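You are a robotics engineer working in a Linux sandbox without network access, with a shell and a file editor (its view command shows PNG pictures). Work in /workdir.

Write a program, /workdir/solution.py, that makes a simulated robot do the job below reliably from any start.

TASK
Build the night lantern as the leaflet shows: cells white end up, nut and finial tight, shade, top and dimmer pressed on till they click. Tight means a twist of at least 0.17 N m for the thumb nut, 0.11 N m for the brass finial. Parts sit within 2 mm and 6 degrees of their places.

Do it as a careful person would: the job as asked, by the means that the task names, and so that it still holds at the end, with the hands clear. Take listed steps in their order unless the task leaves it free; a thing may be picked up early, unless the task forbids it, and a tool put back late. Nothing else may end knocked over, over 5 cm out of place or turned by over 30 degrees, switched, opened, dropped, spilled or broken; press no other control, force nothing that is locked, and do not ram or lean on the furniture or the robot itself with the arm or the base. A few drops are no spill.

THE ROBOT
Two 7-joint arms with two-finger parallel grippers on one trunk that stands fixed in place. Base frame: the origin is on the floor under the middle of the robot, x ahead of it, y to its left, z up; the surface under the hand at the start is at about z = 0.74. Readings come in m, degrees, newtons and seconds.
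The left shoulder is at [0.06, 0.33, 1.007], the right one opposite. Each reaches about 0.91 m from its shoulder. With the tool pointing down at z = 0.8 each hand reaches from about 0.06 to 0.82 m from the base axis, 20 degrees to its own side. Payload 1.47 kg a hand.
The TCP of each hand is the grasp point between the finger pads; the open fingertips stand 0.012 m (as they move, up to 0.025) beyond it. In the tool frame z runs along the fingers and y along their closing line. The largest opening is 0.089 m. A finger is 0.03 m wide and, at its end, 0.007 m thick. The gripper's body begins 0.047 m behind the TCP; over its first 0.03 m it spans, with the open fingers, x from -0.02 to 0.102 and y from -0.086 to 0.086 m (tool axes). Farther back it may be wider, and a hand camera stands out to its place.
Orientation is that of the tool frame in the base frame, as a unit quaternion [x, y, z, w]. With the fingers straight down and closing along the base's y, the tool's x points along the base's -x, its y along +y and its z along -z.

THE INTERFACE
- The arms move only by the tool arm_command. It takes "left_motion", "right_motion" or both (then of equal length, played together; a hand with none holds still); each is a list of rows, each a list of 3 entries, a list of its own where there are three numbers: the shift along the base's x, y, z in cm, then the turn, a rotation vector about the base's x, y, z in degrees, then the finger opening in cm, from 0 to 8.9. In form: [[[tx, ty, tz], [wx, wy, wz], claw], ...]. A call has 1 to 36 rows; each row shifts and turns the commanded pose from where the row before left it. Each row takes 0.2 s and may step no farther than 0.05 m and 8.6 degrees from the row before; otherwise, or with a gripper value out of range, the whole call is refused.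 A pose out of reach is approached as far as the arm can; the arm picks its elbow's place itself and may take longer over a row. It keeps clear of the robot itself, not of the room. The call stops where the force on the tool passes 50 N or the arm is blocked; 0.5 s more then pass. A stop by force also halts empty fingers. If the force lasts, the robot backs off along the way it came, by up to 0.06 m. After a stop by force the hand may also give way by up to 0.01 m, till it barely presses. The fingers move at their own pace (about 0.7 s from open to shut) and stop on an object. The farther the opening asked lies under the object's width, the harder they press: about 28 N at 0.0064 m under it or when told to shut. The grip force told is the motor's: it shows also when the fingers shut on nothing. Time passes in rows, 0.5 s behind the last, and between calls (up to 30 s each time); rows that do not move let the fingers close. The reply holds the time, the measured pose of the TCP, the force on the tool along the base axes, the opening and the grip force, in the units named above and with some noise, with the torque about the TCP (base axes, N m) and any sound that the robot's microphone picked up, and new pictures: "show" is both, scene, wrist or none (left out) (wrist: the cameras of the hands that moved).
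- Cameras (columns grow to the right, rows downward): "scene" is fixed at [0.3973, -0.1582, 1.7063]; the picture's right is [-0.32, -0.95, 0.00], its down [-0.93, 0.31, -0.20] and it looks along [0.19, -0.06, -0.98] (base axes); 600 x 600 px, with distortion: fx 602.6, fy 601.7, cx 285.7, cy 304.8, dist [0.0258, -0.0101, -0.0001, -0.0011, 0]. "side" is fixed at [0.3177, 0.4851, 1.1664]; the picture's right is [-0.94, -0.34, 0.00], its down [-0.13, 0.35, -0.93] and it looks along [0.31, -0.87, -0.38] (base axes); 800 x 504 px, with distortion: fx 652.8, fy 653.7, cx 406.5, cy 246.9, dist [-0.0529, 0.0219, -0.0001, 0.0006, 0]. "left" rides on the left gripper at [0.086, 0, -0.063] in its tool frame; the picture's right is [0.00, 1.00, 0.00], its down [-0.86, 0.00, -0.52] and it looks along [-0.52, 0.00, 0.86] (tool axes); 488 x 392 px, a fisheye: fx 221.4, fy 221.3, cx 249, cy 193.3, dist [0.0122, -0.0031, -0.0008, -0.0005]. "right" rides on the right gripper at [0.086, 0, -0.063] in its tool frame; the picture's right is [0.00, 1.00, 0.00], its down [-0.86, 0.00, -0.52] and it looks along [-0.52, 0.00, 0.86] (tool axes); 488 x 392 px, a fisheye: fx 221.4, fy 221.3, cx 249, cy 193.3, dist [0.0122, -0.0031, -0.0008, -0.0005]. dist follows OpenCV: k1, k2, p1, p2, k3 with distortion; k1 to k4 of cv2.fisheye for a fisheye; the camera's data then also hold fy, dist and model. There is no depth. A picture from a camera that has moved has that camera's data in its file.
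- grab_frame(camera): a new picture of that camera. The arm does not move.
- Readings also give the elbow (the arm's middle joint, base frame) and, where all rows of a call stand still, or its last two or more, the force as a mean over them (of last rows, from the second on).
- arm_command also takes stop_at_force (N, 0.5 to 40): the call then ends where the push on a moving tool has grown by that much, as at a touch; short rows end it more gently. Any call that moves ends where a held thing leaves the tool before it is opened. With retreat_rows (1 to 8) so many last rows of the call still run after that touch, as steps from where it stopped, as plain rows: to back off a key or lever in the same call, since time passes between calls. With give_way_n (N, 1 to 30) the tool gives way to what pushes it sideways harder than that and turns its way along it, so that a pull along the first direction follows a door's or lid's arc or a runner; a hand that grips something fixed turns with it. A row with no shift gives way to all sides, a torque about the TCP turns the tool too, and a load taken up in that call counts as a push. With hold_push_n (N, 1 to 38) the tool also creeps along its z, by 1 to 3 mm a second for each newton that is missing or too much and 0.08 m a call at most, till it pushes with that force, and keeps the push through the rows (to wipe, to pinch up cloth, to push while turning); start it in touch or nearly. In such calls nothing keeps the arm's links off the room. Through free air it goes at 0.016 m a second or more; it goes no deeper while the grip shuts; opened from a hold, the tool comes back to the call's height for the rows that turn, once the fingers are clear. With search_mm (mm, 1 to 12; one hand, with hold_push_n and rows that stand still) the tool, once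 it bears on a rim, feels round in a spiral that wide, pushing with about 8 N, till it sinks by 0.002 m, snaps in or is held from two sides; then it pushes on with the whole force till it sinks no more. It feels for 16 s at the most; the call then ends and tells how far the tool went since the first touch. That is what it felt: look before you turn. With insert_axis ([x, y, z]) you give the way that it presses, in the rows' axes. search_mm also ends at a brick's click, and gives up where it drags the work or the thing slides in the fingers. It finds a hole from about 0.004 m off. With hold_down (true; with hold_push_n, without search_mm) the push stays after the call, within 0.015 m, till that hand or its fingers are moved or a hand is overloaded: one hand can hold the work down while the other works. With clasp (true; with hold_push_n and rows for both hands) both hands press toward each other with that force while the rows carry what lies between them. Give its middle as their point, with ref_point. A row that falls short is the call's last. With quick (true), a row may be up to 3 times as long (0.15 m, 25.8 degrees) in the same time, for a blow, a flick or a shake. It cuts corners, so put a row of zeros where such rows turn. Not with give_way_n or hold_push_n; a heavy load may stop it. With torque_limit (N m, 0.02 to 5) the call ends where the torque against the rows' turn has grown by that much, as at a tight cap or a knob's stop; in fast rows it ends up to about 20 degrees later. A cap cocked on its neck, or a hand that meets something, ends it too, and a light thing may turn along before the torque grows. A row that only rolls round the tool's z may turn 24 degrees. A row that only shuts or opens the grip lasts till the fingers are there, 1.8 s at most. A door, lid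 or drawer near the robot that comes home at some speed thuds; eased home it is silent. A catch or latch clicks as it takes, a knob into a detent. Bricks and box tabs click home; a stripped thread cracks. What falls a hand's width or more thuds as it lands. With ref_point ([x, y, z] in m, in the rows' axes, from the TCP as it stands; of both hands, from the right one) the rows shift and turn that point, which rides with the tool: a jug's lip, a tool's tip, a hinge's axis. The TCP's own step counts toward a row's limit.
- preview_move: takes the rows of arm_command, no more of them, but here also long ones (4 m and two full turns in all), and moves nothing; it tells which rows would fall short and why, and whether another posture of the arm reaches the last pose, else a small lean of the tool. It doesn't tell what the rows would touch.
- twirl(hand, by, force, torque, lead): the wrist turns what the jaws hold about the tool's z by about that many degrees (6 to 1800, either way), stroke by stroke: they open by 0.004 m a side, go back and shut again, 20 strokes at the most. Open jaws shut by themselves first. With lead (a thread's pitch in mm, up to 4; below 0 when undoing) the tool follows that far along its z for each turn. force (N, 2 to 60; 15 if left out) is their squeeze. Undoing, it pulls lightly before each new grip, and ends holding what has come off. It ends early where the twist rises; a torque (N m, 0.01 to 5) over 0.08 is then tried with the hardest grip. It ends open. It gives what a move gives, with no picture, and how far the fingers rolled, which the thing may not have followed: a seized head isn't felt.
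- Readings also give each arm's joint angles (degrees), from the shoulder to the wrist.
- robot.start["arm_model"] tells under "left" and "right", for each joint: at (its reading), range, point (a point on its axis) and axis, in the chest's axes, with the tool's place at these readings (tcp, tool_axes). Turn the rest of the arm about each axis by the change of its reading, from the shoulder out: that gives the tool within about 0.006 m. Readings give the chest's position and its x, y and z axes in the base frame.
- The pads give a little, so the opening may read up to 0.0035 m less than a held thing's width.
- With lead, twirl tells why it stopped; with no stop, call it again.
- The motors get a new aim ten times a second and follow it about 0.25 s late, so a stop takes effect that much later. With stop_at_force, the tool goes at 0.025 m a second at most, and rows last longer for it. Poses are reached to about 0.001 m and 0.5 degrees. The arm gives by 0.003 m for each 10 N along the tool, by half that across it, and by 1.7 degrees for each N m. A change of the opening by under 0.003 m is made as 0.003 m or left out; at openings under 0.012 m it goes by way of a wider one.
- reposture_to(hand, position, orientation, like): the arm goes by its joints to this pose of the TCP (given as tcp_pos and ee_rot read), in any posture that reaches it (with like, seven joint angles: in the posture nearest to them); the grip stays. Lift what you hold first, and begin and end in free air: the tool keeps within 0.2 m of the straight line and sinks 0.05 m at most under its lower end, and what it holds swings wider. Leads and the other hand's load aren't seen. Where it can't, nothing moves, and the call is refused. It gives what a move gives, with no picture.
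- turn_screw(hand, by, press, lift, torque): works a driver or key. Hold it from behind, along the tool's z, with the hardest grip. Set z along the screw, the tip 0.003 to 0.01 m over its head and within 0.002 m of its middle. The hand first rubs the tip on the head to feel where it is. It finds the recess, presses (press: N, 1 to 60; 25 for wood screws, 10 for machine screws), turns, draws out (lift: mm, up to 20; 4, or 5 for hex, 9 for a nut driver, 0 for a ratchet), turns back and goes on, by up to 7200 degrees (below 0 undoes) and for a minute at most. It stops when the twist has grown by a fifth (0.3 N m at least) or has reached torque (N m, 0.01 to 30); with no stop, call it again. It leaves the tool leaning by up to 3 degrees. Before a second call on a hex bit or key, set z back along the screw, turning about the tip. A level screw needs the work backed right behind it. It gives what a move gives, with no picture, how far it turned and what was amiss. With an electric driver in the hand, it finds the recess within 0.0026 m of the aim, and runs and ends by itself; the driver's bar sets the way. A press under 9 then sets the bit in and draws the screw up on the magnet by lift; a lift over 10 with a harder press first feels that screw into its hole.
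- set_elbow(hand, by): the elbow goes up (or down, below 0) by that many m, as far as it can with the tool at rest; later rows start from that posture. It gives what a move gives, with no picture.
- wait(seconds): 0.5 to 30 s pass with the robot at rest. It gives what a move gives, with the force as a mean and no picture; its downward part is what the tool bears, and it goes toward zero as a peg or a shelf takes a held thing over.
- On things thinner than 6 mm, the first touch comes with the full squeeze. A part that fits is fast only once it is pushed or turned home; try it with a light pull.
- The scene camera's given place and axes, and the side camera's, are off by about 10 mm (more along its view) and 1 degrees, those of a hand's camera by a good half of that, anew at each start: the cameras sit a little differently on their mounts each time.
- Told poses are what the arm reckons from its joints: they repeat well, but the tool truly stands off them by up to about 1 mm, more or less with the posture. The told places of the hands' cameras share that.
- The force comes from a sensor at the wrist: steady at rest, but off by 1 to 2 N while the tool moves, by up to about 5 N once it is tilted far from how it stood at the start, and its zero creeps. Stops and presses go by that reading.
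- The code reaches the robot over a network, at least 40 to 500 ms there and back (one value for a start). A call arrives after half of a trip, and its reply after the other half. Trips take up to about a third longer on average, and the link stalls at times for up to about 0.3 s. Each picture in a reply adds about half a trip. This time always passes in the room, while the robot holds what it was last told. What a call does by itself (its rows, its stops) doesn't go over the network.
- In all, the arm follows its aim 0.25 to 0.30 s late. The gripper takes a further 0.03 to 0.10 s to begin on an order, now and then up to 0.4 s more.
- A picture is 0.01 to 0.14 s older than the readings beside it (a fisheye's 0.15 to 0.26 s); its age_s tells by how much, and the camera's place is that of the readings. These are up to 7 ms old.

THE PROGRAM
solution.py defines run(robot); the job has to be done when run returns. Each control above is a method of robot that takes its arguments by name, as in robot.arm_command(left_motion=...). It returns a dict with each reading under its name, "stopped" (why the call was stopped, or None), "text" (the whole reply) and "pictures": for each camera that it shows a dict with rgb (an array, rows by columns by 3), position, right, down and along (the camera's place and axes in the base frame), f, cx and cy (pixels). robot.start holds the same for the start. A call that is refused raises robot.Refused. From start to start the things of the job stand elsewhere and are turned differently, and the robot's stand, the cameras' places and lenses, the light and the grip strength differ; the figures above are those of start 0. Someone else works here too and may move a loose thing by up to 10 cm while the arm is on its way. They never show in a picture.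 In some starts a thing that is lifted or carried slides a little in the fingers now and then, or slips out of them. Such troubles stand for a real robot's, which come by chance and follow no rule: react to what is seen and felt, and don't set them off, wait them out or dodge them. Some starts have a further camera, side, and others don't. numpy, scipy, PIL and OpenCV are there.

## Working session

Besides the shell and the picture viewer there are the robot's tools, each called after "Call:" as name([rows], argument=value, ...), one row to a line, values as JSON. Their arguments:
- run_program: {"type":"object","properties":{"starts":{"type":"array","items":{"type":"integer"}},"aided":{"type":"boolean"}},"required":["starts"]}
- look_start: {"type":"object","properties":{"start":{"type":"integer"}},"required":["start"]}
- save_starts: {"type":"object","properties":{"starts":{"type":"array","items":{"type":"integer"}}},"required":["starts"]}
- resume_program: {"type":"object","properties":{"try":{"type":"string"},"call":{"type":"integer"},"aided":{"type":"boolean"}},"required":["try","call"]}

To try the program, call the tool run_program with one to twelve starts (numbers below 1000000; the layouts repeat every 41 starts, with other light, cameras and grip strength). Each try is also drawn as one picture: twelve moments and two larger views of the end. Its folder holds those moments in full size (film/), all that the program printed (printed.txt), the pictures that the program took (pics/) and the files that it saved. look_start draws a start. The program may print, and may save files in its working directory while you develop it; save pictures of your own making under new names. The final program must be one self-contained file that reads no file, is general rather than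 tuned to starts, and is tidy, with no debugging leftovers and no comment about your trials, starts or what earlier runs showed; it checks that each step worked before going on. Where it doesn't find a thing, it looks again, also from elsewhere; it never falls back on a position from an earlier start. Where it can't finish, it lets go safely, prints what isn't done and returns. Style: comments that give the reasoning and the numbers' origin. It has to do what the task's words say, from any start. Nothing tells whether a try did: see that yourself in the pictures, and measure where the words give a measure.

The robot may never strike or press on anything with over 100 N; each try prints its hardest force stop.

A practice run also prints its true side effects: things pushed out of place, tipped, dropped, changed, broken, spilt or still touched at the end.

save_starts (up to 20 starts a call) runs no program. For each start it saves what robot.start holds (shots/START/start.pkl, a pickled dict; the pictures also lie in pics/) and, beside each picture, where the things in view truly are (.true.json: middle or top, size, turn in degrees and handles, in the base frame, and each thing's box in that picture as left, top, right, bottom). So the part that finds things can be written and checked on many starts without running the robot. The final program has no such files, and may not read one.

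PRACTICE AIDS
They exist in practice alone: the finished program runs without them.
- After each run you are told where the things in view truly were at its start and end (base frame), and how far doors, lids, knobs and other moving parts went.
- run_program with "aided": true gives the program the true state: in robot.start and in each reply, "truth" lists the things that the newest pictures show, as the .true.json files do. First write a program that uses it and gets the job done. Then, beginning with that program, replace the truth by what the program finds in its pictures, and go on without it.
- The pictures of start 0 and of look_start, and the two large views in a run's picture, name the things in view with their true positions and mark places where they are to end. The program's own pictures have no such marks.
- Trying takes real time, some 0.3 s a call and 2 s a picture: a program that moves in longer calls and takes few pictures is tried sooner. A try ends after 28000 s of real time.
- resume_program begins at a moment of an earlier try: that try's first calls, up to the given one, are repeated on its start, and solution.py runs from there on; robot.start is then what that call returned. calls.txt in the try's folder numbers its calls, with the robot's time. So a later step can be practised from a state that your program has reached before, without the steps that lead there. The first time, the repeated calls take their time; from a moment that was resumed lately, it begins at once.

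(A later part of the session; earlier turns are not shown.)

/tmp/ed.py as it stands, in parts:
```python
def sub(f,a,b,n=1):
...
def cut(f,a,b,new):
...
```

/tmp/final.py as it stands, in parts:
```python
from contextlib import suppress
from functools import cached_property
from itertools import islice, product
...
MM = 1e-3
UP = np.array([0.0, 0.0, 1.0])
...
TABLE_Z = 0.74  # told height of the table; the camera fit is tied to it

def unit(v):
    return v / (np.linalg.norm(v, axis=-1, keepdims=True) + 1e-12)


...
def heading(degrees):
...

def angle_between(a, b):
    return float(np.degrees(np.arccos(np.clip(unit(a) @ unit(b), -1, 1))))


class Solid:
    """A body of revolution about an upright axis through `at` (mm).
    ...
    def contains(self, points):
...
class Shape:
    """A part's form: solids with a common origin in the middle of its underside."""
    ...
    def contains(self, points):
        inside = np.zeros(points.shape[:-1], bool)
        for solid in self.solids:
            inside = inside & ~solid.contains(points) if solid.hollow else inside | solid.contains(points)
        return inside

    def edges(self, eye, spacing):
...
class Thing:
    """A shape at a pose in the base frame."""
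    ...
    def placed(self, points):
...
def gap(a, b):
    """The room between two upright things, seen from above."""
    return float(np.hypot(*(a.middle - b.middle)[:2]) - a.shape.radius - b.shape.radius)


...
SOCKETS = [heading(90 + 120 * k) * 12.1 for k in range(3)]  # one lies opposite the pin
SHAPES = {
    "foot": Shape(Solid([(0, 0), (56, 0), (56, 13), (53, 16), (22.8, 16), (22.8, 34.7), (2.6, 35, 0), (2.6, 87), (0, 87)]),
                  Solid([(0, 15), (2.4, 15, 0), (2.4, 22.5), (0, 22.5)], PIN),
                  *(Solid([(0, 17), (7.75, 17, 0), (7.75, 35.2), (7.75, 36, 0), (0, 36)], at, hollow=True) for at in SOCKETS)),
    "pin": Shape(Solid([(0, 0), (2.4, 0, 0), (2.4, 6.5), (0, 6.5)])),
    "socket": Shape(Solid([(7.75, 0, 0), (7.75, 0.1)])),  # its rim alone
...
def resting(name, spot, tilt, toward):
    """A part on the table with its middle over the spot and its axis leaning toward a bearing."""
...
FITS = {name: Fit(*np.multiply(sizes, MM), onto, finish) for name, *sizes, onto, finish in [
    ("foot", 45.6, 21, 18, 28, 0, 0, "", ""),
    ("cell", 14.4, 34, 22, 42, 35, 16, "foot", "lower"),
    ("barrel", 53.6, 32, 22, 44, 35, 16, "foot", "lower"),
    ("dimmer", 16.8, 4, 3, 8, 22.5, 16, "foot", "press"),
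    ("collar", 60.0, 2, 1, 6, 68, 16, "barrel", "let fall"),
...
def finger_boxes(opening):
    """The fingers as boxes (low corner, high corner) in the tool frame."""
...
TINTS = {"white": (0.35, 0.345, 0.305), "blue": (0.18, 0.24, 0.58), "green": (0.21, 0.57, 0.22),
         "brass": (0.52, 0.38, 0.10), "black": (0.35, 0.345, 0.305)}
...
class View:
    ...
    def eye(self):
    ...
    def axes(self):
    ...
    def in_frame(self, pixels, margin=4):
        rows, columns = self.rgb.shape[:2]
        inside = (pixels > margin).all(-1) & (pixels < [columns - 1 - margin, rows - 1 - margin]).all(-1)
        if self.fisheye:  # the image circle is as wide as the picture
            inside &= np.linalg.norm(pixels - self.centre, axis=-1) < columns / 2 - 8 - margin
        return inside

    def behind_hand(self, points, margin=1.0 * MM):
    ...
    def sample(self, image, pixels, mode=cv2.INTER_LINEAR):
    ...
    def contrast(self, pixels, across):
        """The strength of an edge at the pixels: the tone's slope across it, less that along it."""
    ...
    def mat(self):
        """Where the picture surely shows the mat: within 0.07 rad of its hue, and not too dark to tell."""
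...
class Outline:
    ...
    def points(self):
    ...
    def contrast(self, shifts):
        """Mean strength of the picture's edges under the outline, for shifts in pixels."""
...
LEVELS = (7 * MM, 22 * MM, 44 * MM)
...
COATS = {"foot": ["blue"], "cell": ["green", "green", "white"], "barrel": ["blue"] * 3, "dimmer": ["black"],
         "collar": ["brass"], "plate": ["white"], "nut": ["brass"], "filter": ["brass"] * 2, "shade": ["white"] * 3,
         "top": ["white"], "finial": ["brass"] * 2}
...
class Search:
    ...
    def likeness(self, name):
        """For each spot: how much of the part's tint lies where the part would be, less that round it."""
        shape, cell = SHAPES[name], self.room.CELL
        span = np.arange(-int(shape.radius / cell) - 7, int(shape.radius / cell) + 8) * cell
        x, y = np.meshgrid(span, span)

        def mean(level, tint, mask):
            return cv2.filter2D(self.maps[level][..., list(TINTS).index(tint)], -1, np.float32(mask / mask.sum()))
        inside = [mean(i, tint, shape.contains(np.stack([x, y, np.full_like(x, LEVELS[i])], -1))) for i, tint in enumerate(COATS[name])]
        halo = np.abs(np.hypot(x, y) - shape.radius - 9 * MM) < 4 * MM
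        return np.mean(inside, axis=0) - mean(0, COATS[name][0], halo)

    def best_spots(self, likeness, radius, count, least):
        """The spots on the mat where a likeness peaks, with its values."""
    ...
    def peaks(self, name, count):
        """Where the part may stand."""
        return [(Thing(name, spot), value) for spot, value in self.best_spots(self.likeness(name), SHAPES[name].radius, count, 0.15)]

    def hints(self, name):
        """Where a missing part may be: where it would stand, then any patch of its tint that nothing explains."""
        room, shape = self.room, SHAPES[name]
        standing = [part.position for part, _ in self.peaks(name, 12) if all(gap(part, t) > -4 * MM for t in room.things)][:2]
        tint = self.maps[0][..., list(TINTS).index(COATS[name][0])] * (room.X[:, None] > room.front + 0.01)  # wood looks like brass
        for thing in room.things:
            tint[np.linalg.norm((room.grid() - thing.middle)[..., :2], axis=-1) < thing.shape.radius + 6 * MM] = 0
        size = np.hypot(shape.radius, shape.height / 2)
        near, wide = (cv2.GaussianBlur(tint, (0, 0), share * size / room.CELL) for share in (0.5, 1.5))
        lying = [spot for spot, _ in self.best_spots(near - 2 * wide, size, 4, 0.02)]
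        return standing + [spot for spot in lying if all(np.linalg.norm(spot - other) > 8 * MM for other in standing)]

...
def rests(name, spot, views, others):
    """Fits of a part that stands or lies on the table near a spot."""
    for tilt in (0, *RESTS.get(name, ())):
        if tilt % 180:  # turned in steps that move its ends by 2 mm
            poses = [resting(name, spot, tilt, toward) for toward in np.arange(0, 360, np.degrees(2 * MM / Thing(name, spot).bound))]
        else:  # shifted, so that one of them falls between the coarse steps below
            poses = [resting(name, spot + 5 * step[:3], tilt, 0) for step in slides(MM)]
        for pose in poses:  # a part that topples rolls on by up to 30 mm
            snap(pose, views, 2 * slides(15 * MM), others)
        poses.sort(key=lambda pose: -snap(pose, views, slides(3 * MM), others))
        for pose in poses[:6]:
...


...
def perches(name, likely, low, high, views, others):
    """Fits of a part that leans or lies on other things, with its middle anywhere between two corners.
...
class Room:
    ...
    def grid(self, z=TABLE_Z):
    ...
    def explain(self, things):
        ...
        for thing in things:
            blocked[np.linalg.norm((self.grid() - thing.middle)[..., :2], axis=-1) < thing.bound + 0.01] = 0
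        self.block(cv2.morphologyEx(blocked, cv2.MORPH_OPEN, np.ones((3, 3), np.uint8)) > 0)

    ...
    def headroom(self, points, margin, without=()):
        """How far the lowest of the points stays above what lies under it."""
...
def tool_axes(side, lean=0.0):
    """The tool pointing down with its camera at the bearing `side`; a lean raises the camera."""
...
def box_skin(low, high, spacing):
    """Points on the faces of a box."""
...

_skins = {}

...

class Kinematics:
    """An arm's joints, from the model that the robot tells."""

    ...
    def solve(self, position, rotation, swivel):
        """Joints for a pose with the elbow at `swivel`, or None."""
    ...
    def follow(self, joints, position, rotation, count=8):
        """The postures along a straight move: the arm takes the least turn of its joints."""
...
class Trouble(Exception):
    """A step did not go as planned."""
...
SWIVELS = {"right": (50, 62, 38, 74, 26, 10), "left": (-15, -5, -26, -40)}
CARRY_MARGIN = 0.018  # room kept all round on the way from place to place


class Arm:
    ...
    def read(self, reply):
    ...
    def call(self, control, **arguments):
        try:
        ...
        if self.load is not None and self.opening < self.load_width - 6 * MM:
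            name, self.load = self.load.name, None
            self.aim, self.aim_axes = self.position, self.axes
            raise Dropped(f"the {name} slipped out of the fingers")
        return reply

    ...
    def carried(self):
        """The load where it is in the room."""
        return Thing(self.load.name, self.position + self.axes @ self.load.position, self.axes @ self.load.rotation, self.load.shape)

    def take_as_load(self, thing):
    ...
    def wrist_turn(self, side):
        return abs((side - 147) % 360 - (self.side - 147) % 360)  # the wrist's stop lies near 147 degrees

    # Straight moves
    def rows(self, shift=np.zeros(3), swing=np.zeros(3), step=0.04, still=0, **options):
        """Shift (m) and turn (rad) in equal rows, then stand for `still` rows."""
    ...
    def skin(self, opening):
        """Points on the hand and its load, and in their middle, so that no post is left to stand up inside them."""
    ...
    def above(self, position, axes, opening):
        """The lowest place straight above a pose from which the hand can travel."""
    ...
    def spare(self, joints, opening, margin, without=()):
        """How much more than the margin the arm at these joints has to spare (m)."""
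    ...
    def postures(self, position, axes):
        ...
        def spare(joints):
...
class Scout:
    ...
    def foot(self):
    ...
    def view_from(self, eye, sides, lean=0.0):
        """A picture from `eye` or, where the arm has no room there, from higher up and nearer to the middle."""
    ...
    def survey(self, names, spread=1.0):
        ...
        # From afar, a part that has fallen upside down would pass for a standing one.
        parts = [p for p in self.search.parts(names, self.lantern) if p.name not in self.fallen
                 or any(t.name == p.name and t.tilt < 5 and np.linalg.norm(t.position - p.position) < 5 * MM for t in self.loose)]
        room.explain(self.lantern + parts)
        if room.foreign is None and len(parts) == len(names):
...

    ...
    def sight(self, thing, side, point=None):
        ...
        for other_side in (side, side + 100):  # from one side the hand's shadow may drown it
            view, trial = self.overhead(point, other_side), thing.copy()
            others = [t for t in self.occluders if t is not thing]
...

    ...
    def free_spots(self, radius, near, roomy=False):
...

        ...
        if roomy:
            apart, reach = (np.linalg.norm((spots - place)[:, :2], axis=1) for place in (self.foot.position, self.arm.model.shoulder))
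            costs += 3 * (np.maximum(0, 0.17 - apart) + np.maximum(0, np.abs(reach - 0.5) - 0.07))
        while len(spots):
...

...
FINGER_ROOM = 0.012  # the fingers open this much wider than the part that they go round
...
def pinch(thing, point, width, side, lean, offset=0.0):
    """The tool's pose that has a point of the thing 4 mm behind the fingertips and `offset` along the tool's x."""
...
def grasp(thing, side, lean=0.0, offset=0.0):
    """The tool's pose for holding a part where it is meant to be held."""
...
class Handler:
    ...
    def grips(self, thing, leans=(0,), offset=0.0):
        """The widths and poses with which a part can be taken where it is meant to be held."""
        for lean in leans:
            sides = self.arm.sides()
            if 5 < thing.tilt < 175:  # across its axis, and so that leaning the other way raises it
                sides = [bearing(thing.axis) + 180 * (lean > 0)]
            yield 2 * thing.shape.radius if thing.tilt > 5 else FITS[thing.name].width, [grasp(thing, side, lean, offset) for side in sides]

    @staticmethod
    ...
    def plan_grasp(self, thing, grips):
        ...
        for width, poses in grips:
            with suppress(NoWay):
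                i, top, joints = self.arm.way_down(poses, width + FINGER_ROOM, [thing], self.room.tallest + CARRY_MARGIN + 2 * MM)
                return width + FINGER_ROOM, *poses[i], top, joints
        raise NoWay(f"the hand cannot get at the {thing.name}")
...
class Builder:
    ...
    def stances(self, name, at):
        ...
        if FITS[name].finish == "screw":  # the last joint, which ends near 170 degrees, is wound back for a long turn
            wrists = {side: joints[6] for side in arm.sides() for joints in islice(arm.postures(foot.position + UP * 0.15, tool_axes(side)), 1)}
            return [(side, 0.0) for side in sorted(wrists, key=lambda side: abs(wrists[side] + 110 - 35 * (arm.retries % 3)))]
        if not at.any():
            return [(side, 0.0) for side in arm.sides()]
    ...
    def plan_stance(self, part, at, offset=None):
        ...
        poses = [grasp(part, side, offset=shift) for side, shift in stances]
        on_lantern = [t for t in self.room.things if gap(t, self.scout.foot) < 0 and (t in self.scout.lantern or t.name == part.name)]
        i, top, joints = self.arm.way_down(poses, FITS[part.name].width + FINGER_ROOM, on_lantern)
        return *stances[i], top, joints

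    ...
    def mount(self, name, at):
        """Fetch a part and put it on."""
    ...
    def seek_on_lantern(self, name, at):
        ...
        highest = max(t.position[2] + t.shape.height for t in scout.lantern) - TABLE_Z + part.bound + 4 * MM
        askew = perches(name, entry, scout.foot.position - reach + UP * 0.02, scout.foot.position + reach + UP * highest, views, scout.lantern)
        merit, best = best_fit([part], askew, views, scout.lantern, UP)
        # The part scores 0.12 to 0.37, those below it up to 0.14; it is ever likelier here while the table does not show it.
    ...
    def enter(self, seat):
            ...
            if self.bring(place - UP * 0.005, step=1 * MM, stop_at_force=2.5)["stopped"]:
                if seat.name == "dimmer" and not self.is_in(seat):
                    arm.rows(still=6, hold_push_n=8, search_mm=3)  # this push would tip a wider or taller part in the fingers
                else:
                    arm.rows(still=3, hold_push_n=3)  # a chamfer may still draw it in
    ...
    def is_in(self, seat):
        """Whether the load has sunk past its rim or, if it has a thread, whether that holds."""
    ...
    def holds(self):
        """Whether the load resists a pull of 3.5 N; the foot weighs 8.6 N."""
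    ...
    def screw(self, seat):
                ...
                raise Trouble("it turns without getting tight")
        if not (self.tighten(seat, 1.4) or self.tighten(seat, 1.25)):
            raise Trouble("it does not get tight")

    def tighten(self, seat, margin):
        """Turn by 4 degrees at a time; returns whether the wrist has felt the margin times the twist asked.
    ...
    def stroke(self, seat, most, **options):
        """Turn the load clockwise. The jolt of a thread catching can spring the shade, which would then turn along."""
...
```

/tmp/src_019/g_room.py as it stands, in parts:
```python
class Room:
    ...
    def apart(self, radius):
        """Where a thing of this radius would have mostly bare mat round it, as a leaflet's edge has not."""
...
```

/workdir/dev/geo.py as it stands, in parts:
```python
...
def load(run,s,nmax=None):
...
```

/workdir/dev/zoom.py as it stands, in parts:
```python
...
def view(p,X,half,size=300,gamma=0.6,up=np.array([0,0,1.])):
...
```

```bash
cd /workdir; awk 'length>120 && length<=130{print FNR": "$0}' /tmp/final.py
```

```text
209:     "foot": Shape(Solid([(0, 0), (56, 0), (56, 13), (53, 16), (22.8, 16), (22.8, 34.7), (2.6, 35, 0), (2.6, 87), (0, 87)]),
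211:                   *(Solid([(0, 17), (7.75, 17, 0), (7.75, 35.2), (7.75, 36, 0), (0, 36)], at, hollow=True) for at in SOCKETS)),
222:     "top": Shape(Solid([(0, 0), (19.7, 0), (19.7, 6, 0), (25, 6), (25, 14), (15, 17, 0), (2.3, 18.5, 0), (2.3, 26), (0, 26)])),
455:         step = np.linalg.solve((jacobian.T * w) @ jacobian + np.diag(np.power(spreads, -2.0)), (jacobian.T * w) @ residuals)
524:     return sum(o.count * float(o.contrast(np.zeros((1, 2)))[0]) for o in outlines) / max(1, sum(o.count for o in outlines))
597:     spreads = np.r_[[0.01] * 3, [0.003 if slack else 0.01] * 3, [0.01, 0.01, 0.1] * len(things), [0.3 * MM] * 3 * len(views)]
638:                 weight = view.sample(view.trust, pixels) * np.exp(-(np.linalg.norm(grid - view.eye, axis=-1) / 0.4) ** 6)
639:                 tints, weights = tints + view.sample(view.tints, pixels) * weight[..., None], weights + weight[..., None]
671:         standing = [part.position for part, _ in self.peaks(name, 12) if all(gap(part, t) > -4 * MM for t in room.things)][:2]
922:         _skins[key] = np.vstack([box_skin(*b, 5 * MM) for b in finger_boxes(opening)] + [box_skin(*b, 9 * MM) for b in body])
1007:                 joints = joints + np.degrees(jacobian.T @ np.linalg.solve(jacobian @ jacobian.T + 1e-4 * np.eye(6), error))
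1096:         self.load = Thing(thing.name, (thing.position - self.position) @ self.axes, self.axes.T @ thing.rotation, thing.shape)
1111:         rows = [[(shift * 100 / count).tolist(), np.degrees(swing / count).tolist(), self.asked * 100] for _ in range(count)]
1169:         return np.vstack(points if self.load is None else points + [self.load.position, self.load.placed(self.load.shape.skin)])
1173:         return CARRY_MARGIN - min(self.room.headroom(skin, CARRY_MARGIN), skin[:, 2].min() - TABLE_Z - self.room.tallest)
1195:             apart[-1, -1] = KDTree(other.skin(other.opening)).query((skin - other.position) @ other.axes)[0].min() - 0.7 * margin
1220:                     postures[i] = [(q, self.model.follow(q, position, axes, count=4)[-1]) for q in self.postures(top, axes)]
1222:                     if self.model.within(low) and min(self.spare(q, opening, margin, without) for q in (high, low)) >= 0:
1354:         for side in sorted((180, 225, 270, 315, 0, 45, 90, 118), key=lambda s: (s - 147) % 360, reverse=0 < self.arm.side < 147):
1384:                  or any(t.name == p.name and t.tilt < 5 and np.linalg.norm(t.position - p.position) < 5 * MM for t in self.loose)]
1400:         leaning = perches(name, spot + UP * size, spot - [0.025, 0.025, 0], spot + [0.025, 0.025, 2 * size], views, others)
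1472:         right, left = (np.linalg.norm((places - arm.model.shoulder)[..., :2], axis=-1) for arm in (self.arm, self.arm.other))
1533:         skin, poses = hand_skin(FITS[thing.name].width + FINGER_ROOM), (grasp(thing, side) for side in range(0, 360, 30))
1551:                 yield width, [pinch(thing, thing.middle + way * max(length / 2 - 0.008, 0 if lean else 0.011), width, side, lean)
1555:         """The first grip that the hand can get down to: opening, position, axes, the place above and the joints there."""
1558:                 i, top, joints = self.arm.way_down(poses, width + FINGER_ROOM, [thing], self.room.tallest + CARRY_MARGIN + 2 * MM)
1595:         if not min(across, FITS[thing.name].width) - 4 * MM < arm.opening < across + 2 * MM:  # the pads give by up to 3.5 mm
1797:         if arm.load is not None and arm.load.name != "foot" and gap(arm.carried(), self.scout.foot) < 0 and self.holds():
1829:             return [(side, 0.0) for side in sorted(wrists, key=lambda side: abs(wrists[side] + 110 - 35 * (arm.retries % 3)))]
1878:         """Look from all round for a part on the lantern; returns it, if seen, and whether it is in line with its seat."""
1894:         # The part scores 0.12 to 0.37, those below it up to 0.14; it is ever likelier here while the table does not show it.
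1984:                     arm.rows(still=6, hold_push_n=8, search_mm=3)  # this push would tip a wider or taller part in the fingers
1997:         self.stroke(seat, 165, hold_push_n=4, torque_limit=0.1)  # a thread that has only just caught comes off at a pull
```

```bash
cd /workdir; cp -r src /tmp/src_033b; cat > /tmp/e4.py <<'E'
exec(open('/tmp/ed.py').read())
def prepend(f,t):
    s=open(f).read().lstrip('\n'); open(f,'w').write('\n\n'+t+'\n\n'+s)
s=open('src/a_head.py').read()
open('src/a_head.py','w').write('''"""Builds the night lantern in the leaflet's order.

The right hand's camera tours the mat. Each part is found by its colour and measured by
fitting its known form to the edges in the pictures; the same fits take out the error of
the camera's mount. A part is measured again just before it is taken, looked at in the
fingers, and put on by feel: loose parts are lowered and looked at, snap fits are pushed
until they are heard to click, threads are turned until the wrist feels the twist asked.

Whatever does not go as planned raises Trouble. The hands are then cleared, the table and
the lantern are looked over anew, a fallen part is stood up, and the step is tried again.
Lengths are in metres and angles in degrees, unless a comment says otherwise.
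"""
'''+s)
sub('src/a_head.py','''def unit(v):''','''# ---- Geometry ----

def unit(v):''')
prepend('src/c2_parts.py','# ---- The parts and the fingers ----')
prepend('src/d_view.py','# ---- Pictures ----')
prepend('src/e_fit.py','# ---- Fitting forms to pictures ----')
prepend('src/f_find.py','# ---- Finding parts ----')
prepend('src/g_room.py','# ---- The room and the arms ----')
prepend('src/j_survey.py','# ---- Looking round ----')
prepend('src/k_handle.py','# ---- Handling parts ----')
prepend('src/l_build.py','# ---- Building ----')
f='src/c2_parts.py'
sub(f,'''    "foot": Shape(Solid([(0, 0), (56, 0), (56, 13), (53, 16), (22.8, 16), (22.8, 34.7), (2.6, 35, 0), (2.6, 87), (0, 87)]),''',
'''    "foot": Shape(Solid([(0, 0), (56, 0), (56, 13), (53, 16), (22.8, 16), (22.8, 34.7),
                         (2.6, 35, 0), (2.6, 87), (0, 87)]),''')
sub(f,'''(7.75, 36, 0), (0, 36)], at, hollow=True) for at in SOCKETS)),''','''(7.75, 36, 0), (0, 36)], at, hollow=True)
                    for at in SOCKETS)),''')
sub(f,'''(25, 14), (15, 17, 0), (2.3, 18.5, 0), (2.3, 26), (0, 26)])),''','''(25, 14), (15, 17, 0),
                        (2.3, 18.5, 0), (2.3, 26), (0, 26)])),''')
f='src/e_fit.py'
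sub(f,'''        step = np.linalg.solve((jacobian.T * w) @ jacobian + np.diag(np.power(spreads, -2.0)), (jacobian.T * w) @ residuals)
''','''        weighted = jacobian.T * w
        step = np.linalg.solve(weighted @ jacobian + np.diag(np.power(spreads, -2.0)), weighted @ residuals)
''')
sub(f,'''    return sum(o.count * float(o.contrast(np.zeros((1, 2)))[0]) for o in outlines) / max(1, sum(o.count for o in outlines))
''','''    total = sum(o.count * float(o.contrast(np.zeros((1, 2)))[0]) for o in outlines)
    return total / max(1, sum(o.count for o in outlines))
''')
sub(f,'''    spreads = np.r_[[0.01] * 3, [0.003 if slack else 0.01] * 3, [0.01, 0.01, 0.1] * len(things), [0.3 * MM] * 3 * len(views)]
''','''    spreads = np.r_[[0.01] * 3, [0.003 if slack else 0.01] * 3,  # the mount, in m and rad
                    [0.01, 0.01, 0.1] * len(things), [0.3 * MM] * 3 * len(views)]
''')
f='src/f_find.py'
sub(f,'''                weight = view.sample(view.trust, pixels) * np.exp(-(np.linalg.norm(grid - view.eye, axis=-1) / 0.4) ** 6)
                tints, weights = tints + view.sample(view.tints, pixels) * weight[..., None], weights + weight[..., None]
''','''                near = np.exp(-(np.linalg.norm(grid - view.eye, axis=-1) / 0.4) ** 6)  # at 0.4 m a cell is 8 pixels wide
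                weight = (view.sample(view.trust, pixels) * near)[..., None]
                tints, weights = tints + view.sample(view.tints, pixels) * weight, weights + weight
''')
sub(f,'''        inside = [mean(i, tint, shape.contains(np.stack([x, y, np.full_like(x, LEVELS[i])], -1))) for i, tint in enumerate(COATS[name])]
''','''        within = [mean(i, tint, shape.contains(np.stack([x, y, np.full_like(x, LEVELS[i])], -1)))
                  for i, tint in enumerate(COATS[name])]
''')
sub(f,'return np.mean(inside, axis=0) - mean(0','return np.mean(within, axis=0) - mean(0')
sub(f,'''        return [(Thing(name, spot), value) for spot, value in self.best_spots(self.likeness(name), SHAPES[name].radius, count, 0.15)]
''','''        spots = self.best_spots(self.likeness(name), SHAPES[name].radius, count, 0.15)
        return [(Thing(name, spot), value) for spot, value in spots]
''')
sub(f,'''        standing = [part.position for part, _ in self.peaks(name, 12) if all(gap(part, t) > -4 * MM for t in room.things)][:2]
        tint = self.maps[0][..., list(TINTS).index(COATS[name][0])] * (room.X[:, None] > room.front + 0.01)  # wood looks like brass
''','''        standing = [part.position for part, _ in self.peaks(name, 12)
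                    if all(gap(part, t) > -4 * MM for t in room.things)][:2]
        on_mat = room.X[:, None] > room.front + 0.01  # its wooden rim looks like brass
        tint = self.maps[0][..., list(TINTS).index(COATS[name][0])] * on_mat
''')
sub(f,'''            poses = [resting(name, spot, tilt, toward) for toward in np.arange(0, 360, np.degrees(2 * MM / Thing(name, spot).bound))]
''','''            turns = np.arange(0, 360, np.degrees(2 * MM / Thing(name, spot).bound))
            poses = [resting(name, spot, tilt, toward) for toward in turns]
''')
sub('src/d_view.py','''        inside = (pixels > margin).all(-1) & (pixels < [columns - 1 - margin, rows - 1 - margin]).all(-1)
        if self.fisheye:  # the image circle is as wide as the picture
            inside &= np.linalg.norm(pixels - self.centre, axis=-1) < columns / 2 - 8 - margin
        return inside
''','''        within = (pixels > margin).all(-1) & (pixels < [columns - 1 - margin, rows - 1 - margin]).all(-1)
        if self.fisheye:  # the image circle is as wide as the picture
            within &= np.linalg.norm(pixels - self.centre, axis=-1) < columns / 2 - 8 - margin
        return within
''')
sub('src/c_shape.py','''        inside = np.zeros(points.shape[:-1], bool)
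        for solid in self.solids:
            inside = inside & ~solid.contains(points) if solid.hollow else inside | solid.contains(points)
        return inside
''','''        within = np.zeros(points.shape[:-1], bool)
        for solid in self.solids:
            within = within & ~solid.contains(points) if solid.hollow else within | solid.contains(points)
        return within
''')
f='src/h_arm.py'
sub(f,'from functools','from functools') if False else None
sub('src/a_head.py','from functools import cached_property','from functools import cached_property, lru_cache')
cut(f,'_skins = {}','class Kinematics:','''@lru_cache(maxsize=None)
def skin_at(millimetres):
    opening = millimetres * MM
    wide = max(0.055, opening / 2 + 0.042)  # the links: 86 mm as told when open
    body = [((-0.020, -wide, -0.085), (0.020, wide, -0.047)),
            ((-0.060, -0.052, -0.150), (0.040, 0.052, -0.085)),  # housing
            ((0.066, -0.018, -0.082), (0.102, 0.018, -0.047)),  # camera
            ((0.020, -0.008, -0.120), (0.080, 0.008, -0.070))]  # its bracket
    return np.vstack([box_skin(*b, 5 * MM) for b in finger_boxes(opening)] + [box_skin(*b, 9 * MM) for b in body])


def hand_skin(opening):
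    """Points all over the gripper, in the tool frame."""
    return skin_at(round(opening / MM))


''')
sub(f,'''                joints = joints + np.degrees(jacobian.T @ np.linalg.solve(jacobian @ jacobian.T + 1e-4 * np.eye(6), error))
''','''                change = jacobian.T @ np.linalg.solve(jacobian @ jacobian.T + 1e-4 * np.eye(6), error)
                joints = joints + np.degrees(change)
''')
f='src/i_motion.py'
sub(f,'''        return Thing(self.load.name, self.position + self.axes @ self.load.position, self.axes @ self.load.rotation, self.load.shape)
''','''        load = self.load
        return Thing(load.name, self.position + self.axes @ load.position, self.axes @ load.rotation, load.shape)
''')
sub(f,'''        self.load = Thing(thing.name, (thing.position - self.position) @ self.axes, self.axes.T @ thing.rotation, thing.shape)
''','''        place = (thing.position - self.position) @ self.axes
        self.load = Thing(thing.name, place, self.axes.T @ thing.rotation, thing.shape)
''')
sub(f,'''        rows = [[(shift * 100 / count).tolist(), np.degrees(swing / count).tolist(), self.asked * 100] for _ in range(count)]
''','''        rows = [[(shift * 100 / count).tolist(), np.degrees(swing / count).tolist(), self.asked * 100]
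                for _ in range(count)]
''')
sub(f,'''        return np.vstack(points if self.load is None else points + [self.load.position, self.load.placed(self.load.shape.skin)])
''','''        if self.load is not None:
            points += [self.load.position, self.load.placed(self.load.shape.skin)]
        return np.vstack(points)
''')
sub(f,'''        return CARRY_MARGIN - min(self.room.headroom(skin, CARRY_MARGIN), skin[:, 2].min() - TABLE_Z - self.room.tallest)
''','''        over_tallest = skin[:, 2].min() - TABLE_Z - self.room.tallest
        return CARRY_MARGIN - min(self.room.headroom(skin, CARRY_MARGIN), over_tallest)
''')
sub(f,'''            apart[-1, -1] = KDTree(other.skin(other.opening)).query((skin - other.position) @ other.axes)[0].min() - 0.7 * margin
''','''            distances, _ = KDTree(other.skin(other.opening)).query((skin - other.position) @ other.axes)
            apart[-1, -1] = distances.min() - 0.7 * margin
''')
sub(f,'''                    postures[i] = [(q, self.model.follow(q, position, axes, count=4)[-1]) for q in self.postures(top, axes)]
''','''                    postures[i] = [(q, self.model.follow(q, position, axes, count=4)[-1])
                                   for q in self.postures(top, axes)]
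''')
sub(f,'''                    if self.model.within(low) and min(self.spare(q, opening, margin, without) for q in (high, low)) >= 0:
''','''                    spares = (self.spare(q, opening, margin, without) for q in (high, low))
                    if self.model.within(low) and min(spares) >= 0:
''')
sub(f,'''        return abs((side - 147) % 360 - (self.side - 147) % 360)  # the wrist's stop lies near 147 degrees
''','''        return abs((side - WRIST_STOP) % 360 - (self.side - WRIST_STOP) % 360)
''')
sub(f,'''CARRY_MARGIN = 0.018  # room kept all round on the way from place to place
''','''CARRY_MARGIN = 0.018  # room kept all round on the way from place to place
WRIST_STOP = 147  # the bearing of the right hand's camera at which the last joint's range ends
''')
f='src/j_survey.py'
sub(f,'''        for side in sorted((180, 225, 270, 315, 0, 45, 90, 118), key=lambda s: (s - 147) % 360, reverse=0 < self.arm.side < 147):
''','''        sides = (180, 225, 270, 315, 0, 45, 90, 118)  # from one side of the wrist's stop to the other
        for side in reversed(sides) if 0 < self.arm.side < WRIST_STOP else sides:
''')
sub(f,'''        parts = [p for p in self.search.parts(names, self.lantern) if p.name not in self.fallen
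                 or any(t.name == p.name and t.tilt < 5 and np.linalg.norm(t.position - p.position) < 5 * MM for t in self.loose)]
''','''        known = [t for t in self.loose if t.tilt < 5]
        parts = [p for p in self.search.parts(names, self.lantern) if p.name not in self.fallen
                 or any(t.name == p.name and np.linalg.norm(t.position - p.position) < 5 * MM for t in known)]
''')
sub(f,'''        leaning = perches(name, spot + UP * size, spot - [0.025, 0.025, 0], spot + [0.025, 0.025, 2 * size], views, others)
''','''        low, high = spot - [0.025, 0.025, 0], spot + [0.025, 0.025, 2 * size]
        leaning = perches(name, spot + UP * size, low, high, views, others)
''')
sub(f,'''        right, left = (np.linalg.norm((places - arm.model.shoulder)[..., :2], axis=-1) for arm in (self.arm, self.arm.other))
''','''        right, left = (level_distance(places, arm.model.shoulder) for arm in (self.arm, self.arm.other))
''')
sub(f,'''            apart, reach = (np.linalg.norm((spots - place)[:, :2], axis=1) for place in (self.foot.position, self.arm.model.shoulder))
''','''            apart, reach = level_distance(spots, self.foot.position), level_distance(spots, self.arm.model.shoulder)
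''')
sub(f,'''view, trial = self.overhead''','''view, seen = self.overhead''')
s=open(f).read(); s=s.replace('trial','seen'); open(f,'w').write(s)
sub('src/a_head.py','''def angle_between(a, b):''','''def level_distance(a, b):
    """The distance as seen from above."""
    return np.linalg.norm((a - b)[..., :2], axis=-1)


def angle_between(a, b):''')
sub('src/c_shape.py','float(np.hypot(*(a.middle - b.middle)[:2]) - a.shape.radius','float(level_distance(a.middle, b.middle) - a.shape.radius')
sub('src/f_find.py','tint[np.linalg.norm((room.grid() - thing.middle)[..., :2], axis=-1) <','tint[level_distance(room.grid(), thing.middle) <')
sub('src/g_room.py','blocked[np.linalg.norm((self.grid() - thing.middle)[..., :2], axis=-1) <','blocked[level_distance(self.grid(), thing.middle) <')
f='src/k_handle.py'
sub(f,'''        skin, poses = hand_skin(FITS[thing.name].width + FINGER_ROOM), (grasp(thing, side) for side in range(0, 360, 30))
''','''        skin = hand_skin(FITS[thing.name].width + FINGER_ROOM)
        poses = (grasp(thing, side) for side in range(0, 360, 30))
''')
sub(f,'''        for lean in leans:
            sides = self.arm.sides()
''','''        width = 2 * thing.shape.radius if thing.tilt > 5 else FITS[thing.name].width
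        for lean in leans:
            sides = self.arm.sides()
''')
sub(f,'''            yield 2 * thing.shape.radius if thing.tilt > 5 else FITS[thing.name].width, [grasp(thing, side, lean, offset) for side in sides]
''','''            yield width, [grasp(thing, side, lean, offset) for side in sides]
''')
sub(f,'''                yield width, [pinch(thing, thing.middle + way * max(length / 2 - 0.008, 0 if lean else 0.011), width, side, lean)
                              for lean in (0, 20, -20, 35, -35, 50) for way in np.outer([0, 1, -1], heading(side))]
''','''                points = [(lean, thing.middle + way * heading(side) * max(length / 2 - 0.008, 0 if lean else 0.011))
                          for lean in (0, 20, -20, 35, -35, 50) for way in (0, 1, -1)]
                yield width, [pinch(thing, point, width, side, lean) for lean, point in points]
''')
sub(f,'''        """The first grip that the hand can get down to: opening, position, axes, the place above and the joints there."""
''','''        """The first grip that the hand can get down to: opening, position, axes, the place above and its joints."""
        lift = self.room.tallest + CARRY_MARGIN + 2 * MM
''')
sub(f,'''[thing], self.room.tallest + CARRY_MARGIN + 2 * MM)''','''[thing], lift)''')
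sub(f,'''        if not min(across, FITS[thing.name].width) - 4 * MM < arm.opening < across + 2 * MM:  # the pads give by up to 3.5 mm
''','''        narrowest = min(across, FITS[thing.name].width) - 4 * MM  # the pads give by up to 3.5 mm
        if not narrowest < arm.opening < across + 2 * MM:
''')
f='src/l_build.py'
sub(f,'''        if arm.load is not None and arm.load.name != "foot" and gap(arm.carried(), self.scout.foot) < 0 and self.holds():
''','''        at_lantern = arm.load is not None and arm.load.name != "foot" and gap(arm.carried(), self.scout.foot) < 0
        if at_lantern and self.holds():
''')
sub(f,'''            wrists = {side: joints[6] for side in arm.sides() for joints in islice(arm.postures(foot.position + UP * 0.15, tool_axes(side)), 1)}
            return [(side, 0.0) for side in sorted(wrists, key=lambda side: abs(wrists[side] + 110 - 35 * (arm.retries % 3)))]
''','''            wound = -110 + 35 * (arm.retries % 3)
            wrists = {side: joints[6] for side in arm.sides()
                      for joints in islice(arm.postures(foot.position + UP * 0.15, tool_axes(side)), 1)}
            return [(side, 0.0) for side in sorted(wrists, key=lambda side: abs(wrists[side] - wound))]
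''')
sub(f,'''        on_lantern = [t for t in self.room.things if gap(t, self.scout.foot) < 0 and (t in self.scout.lantern or t.name == part.name)]
''','''        on_lantern = [t for t in self.room.things
                      if gap(t, self.scout.foot) < 0 and (t in self.scout.lantern or t.name == part.name)]
''')
sub(f,'''        """Look from all round for a part on the lantern; returns it, if seen, and whether it is in line with its seat."""''',
'''        """Look all round the lantern for a part; returns it, if seen, and whether it is in line with its seat."""''')
sub(f,'''            with suppress(NoWay):
                views.append(scout.view_from(entry + heading(s) * 0.08 + UP * (0.12 + part.shape.height / 2), [s, s + 30, s - 30]))
''','''            eye = entry + heading(s) * 0.08 + UP * (0.12 + part.shape.height / 2)
            with suppress(NoWay):
                views.append(scout.view_from(eye, [s, s + 30, s - 30]))
''')
sub(f,'''        askew = perches(name, entry, scout.foot.position - reach + UP * 0.02, scout.foot.position + reach + UP * highest, views, scout.lantern)
''','''        low, high = scout.foot.position - reach + UP * 0.02, scout.foot.position + reach + UP * highest
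        askew = perches(name, entry, low, high, views, scout.lantern)
''')
sub(f,'''        # The part scores 0.12 to 0.37, those below it up to 0.14; it is ever likelier here while the table does not show it.
''','''        # The part scores 0.12 to 0.37, those below it up to 0.14. It is ever likelier to be here
        # while the table does not show it.
''')
sub(f,'''                if seat.name == "dimmer" and not self.is_in(seat):
                    arm.rows(still=6, hold_push_n=8, search_mm=3)  # this push would tip a wider or taller part in the fingers
''','''                if seat.name == "dimmer" and not self.is_in(seat):  # this push would tip a larger part in the fingers
                    arm.rows(still=6, hold_push_n=8, search_mm=3)
''')
sub(f,'''        self.stroke(seat, 165, hold_push_n=4, torque_limit=0.1)  # a thread that has only just caught comes off at a pull
''','''        self.stroke(seat, 165, hold_push_n=4, torque_limit=0.1)  # if it had only just caught, it would come off
''')
sub(f,'''        if not (self.tighten(seat, 1.4) or self.tighten(seat, 1.25)):
''','''        # The fingers slip round the nut at 0.24 to 0.34 N m, so each new hold asks for less margin.
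        if not any(self.tighten(seat, margin) for margin in (1.4, 1.25, 1.15)):
''')
E
python3 /tmp/e4.py; python3 dev/final.py /tmp/final.py; awk 'length>120{print FNR": "$0}' /tmp/final.py; python3 -m pyflakes /tmp/final.py 2>&1 | head; python3 -m pycodestyle --max-line-length=120 /tmp/final.py 2>&1 | head; export OMP_NUM_THREADS=1 OPENBLAS_NUM_THREADS=1; timeout 500 python3 dev/fake.py 0 17 6 2>&1 | tail -30; grep -n "fake\|import" dev/fake.py | head
```

```text
2177 lines; longest 121
671:                 near = np.exp(-(np.linalg.norm(grid - view.eye, axis=-1) / 0.4) ** 6)  # at 0.4 m a cell is 8 pixels wide
python3.13: No module named pyflakes
python3.13: No module named pycodestyle
0 left [] calls 416 t 714 cpu 16.6 strokes 14 ['cell lean 15']
17 left [] calls 446 t 775 cpu 18.9 strokes 14 ['cell lean 25', 'collar lean 15', 'shade lean 15']
6 left [] calls 441 t 759 cpu 15.9 strokes 16 ['foot lean 15']
2:import sys; sys.path.insert(0,'/workdir/dev')
3:import lib
4:from lib import *
5:import time,copy
62:def fake_survey(self,names,spread=1.0):
68:def fake_measure(self,views=(),fit_camera=False):
70:Scout.survey=fake_survey; Scout.measure_foot=fake_measure
```

```bash
cd /workdir; python3 - <<'E'
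exec(open('/tmp/ed.py').read())
sub('src/f_find.py','# at 0.4 m a cell is 8 pixels wide','# there a cell is 8 pixels wide')
E
python3 dev/final.py /tmp/final.py; python3 dev/build.py l dev/logger.py dev/devtail.py; cp -r src /tmp/src_034; cp solution.py /tmp/sol_034.py
```

```text
2177 lines; longest 120
2244 lines
```

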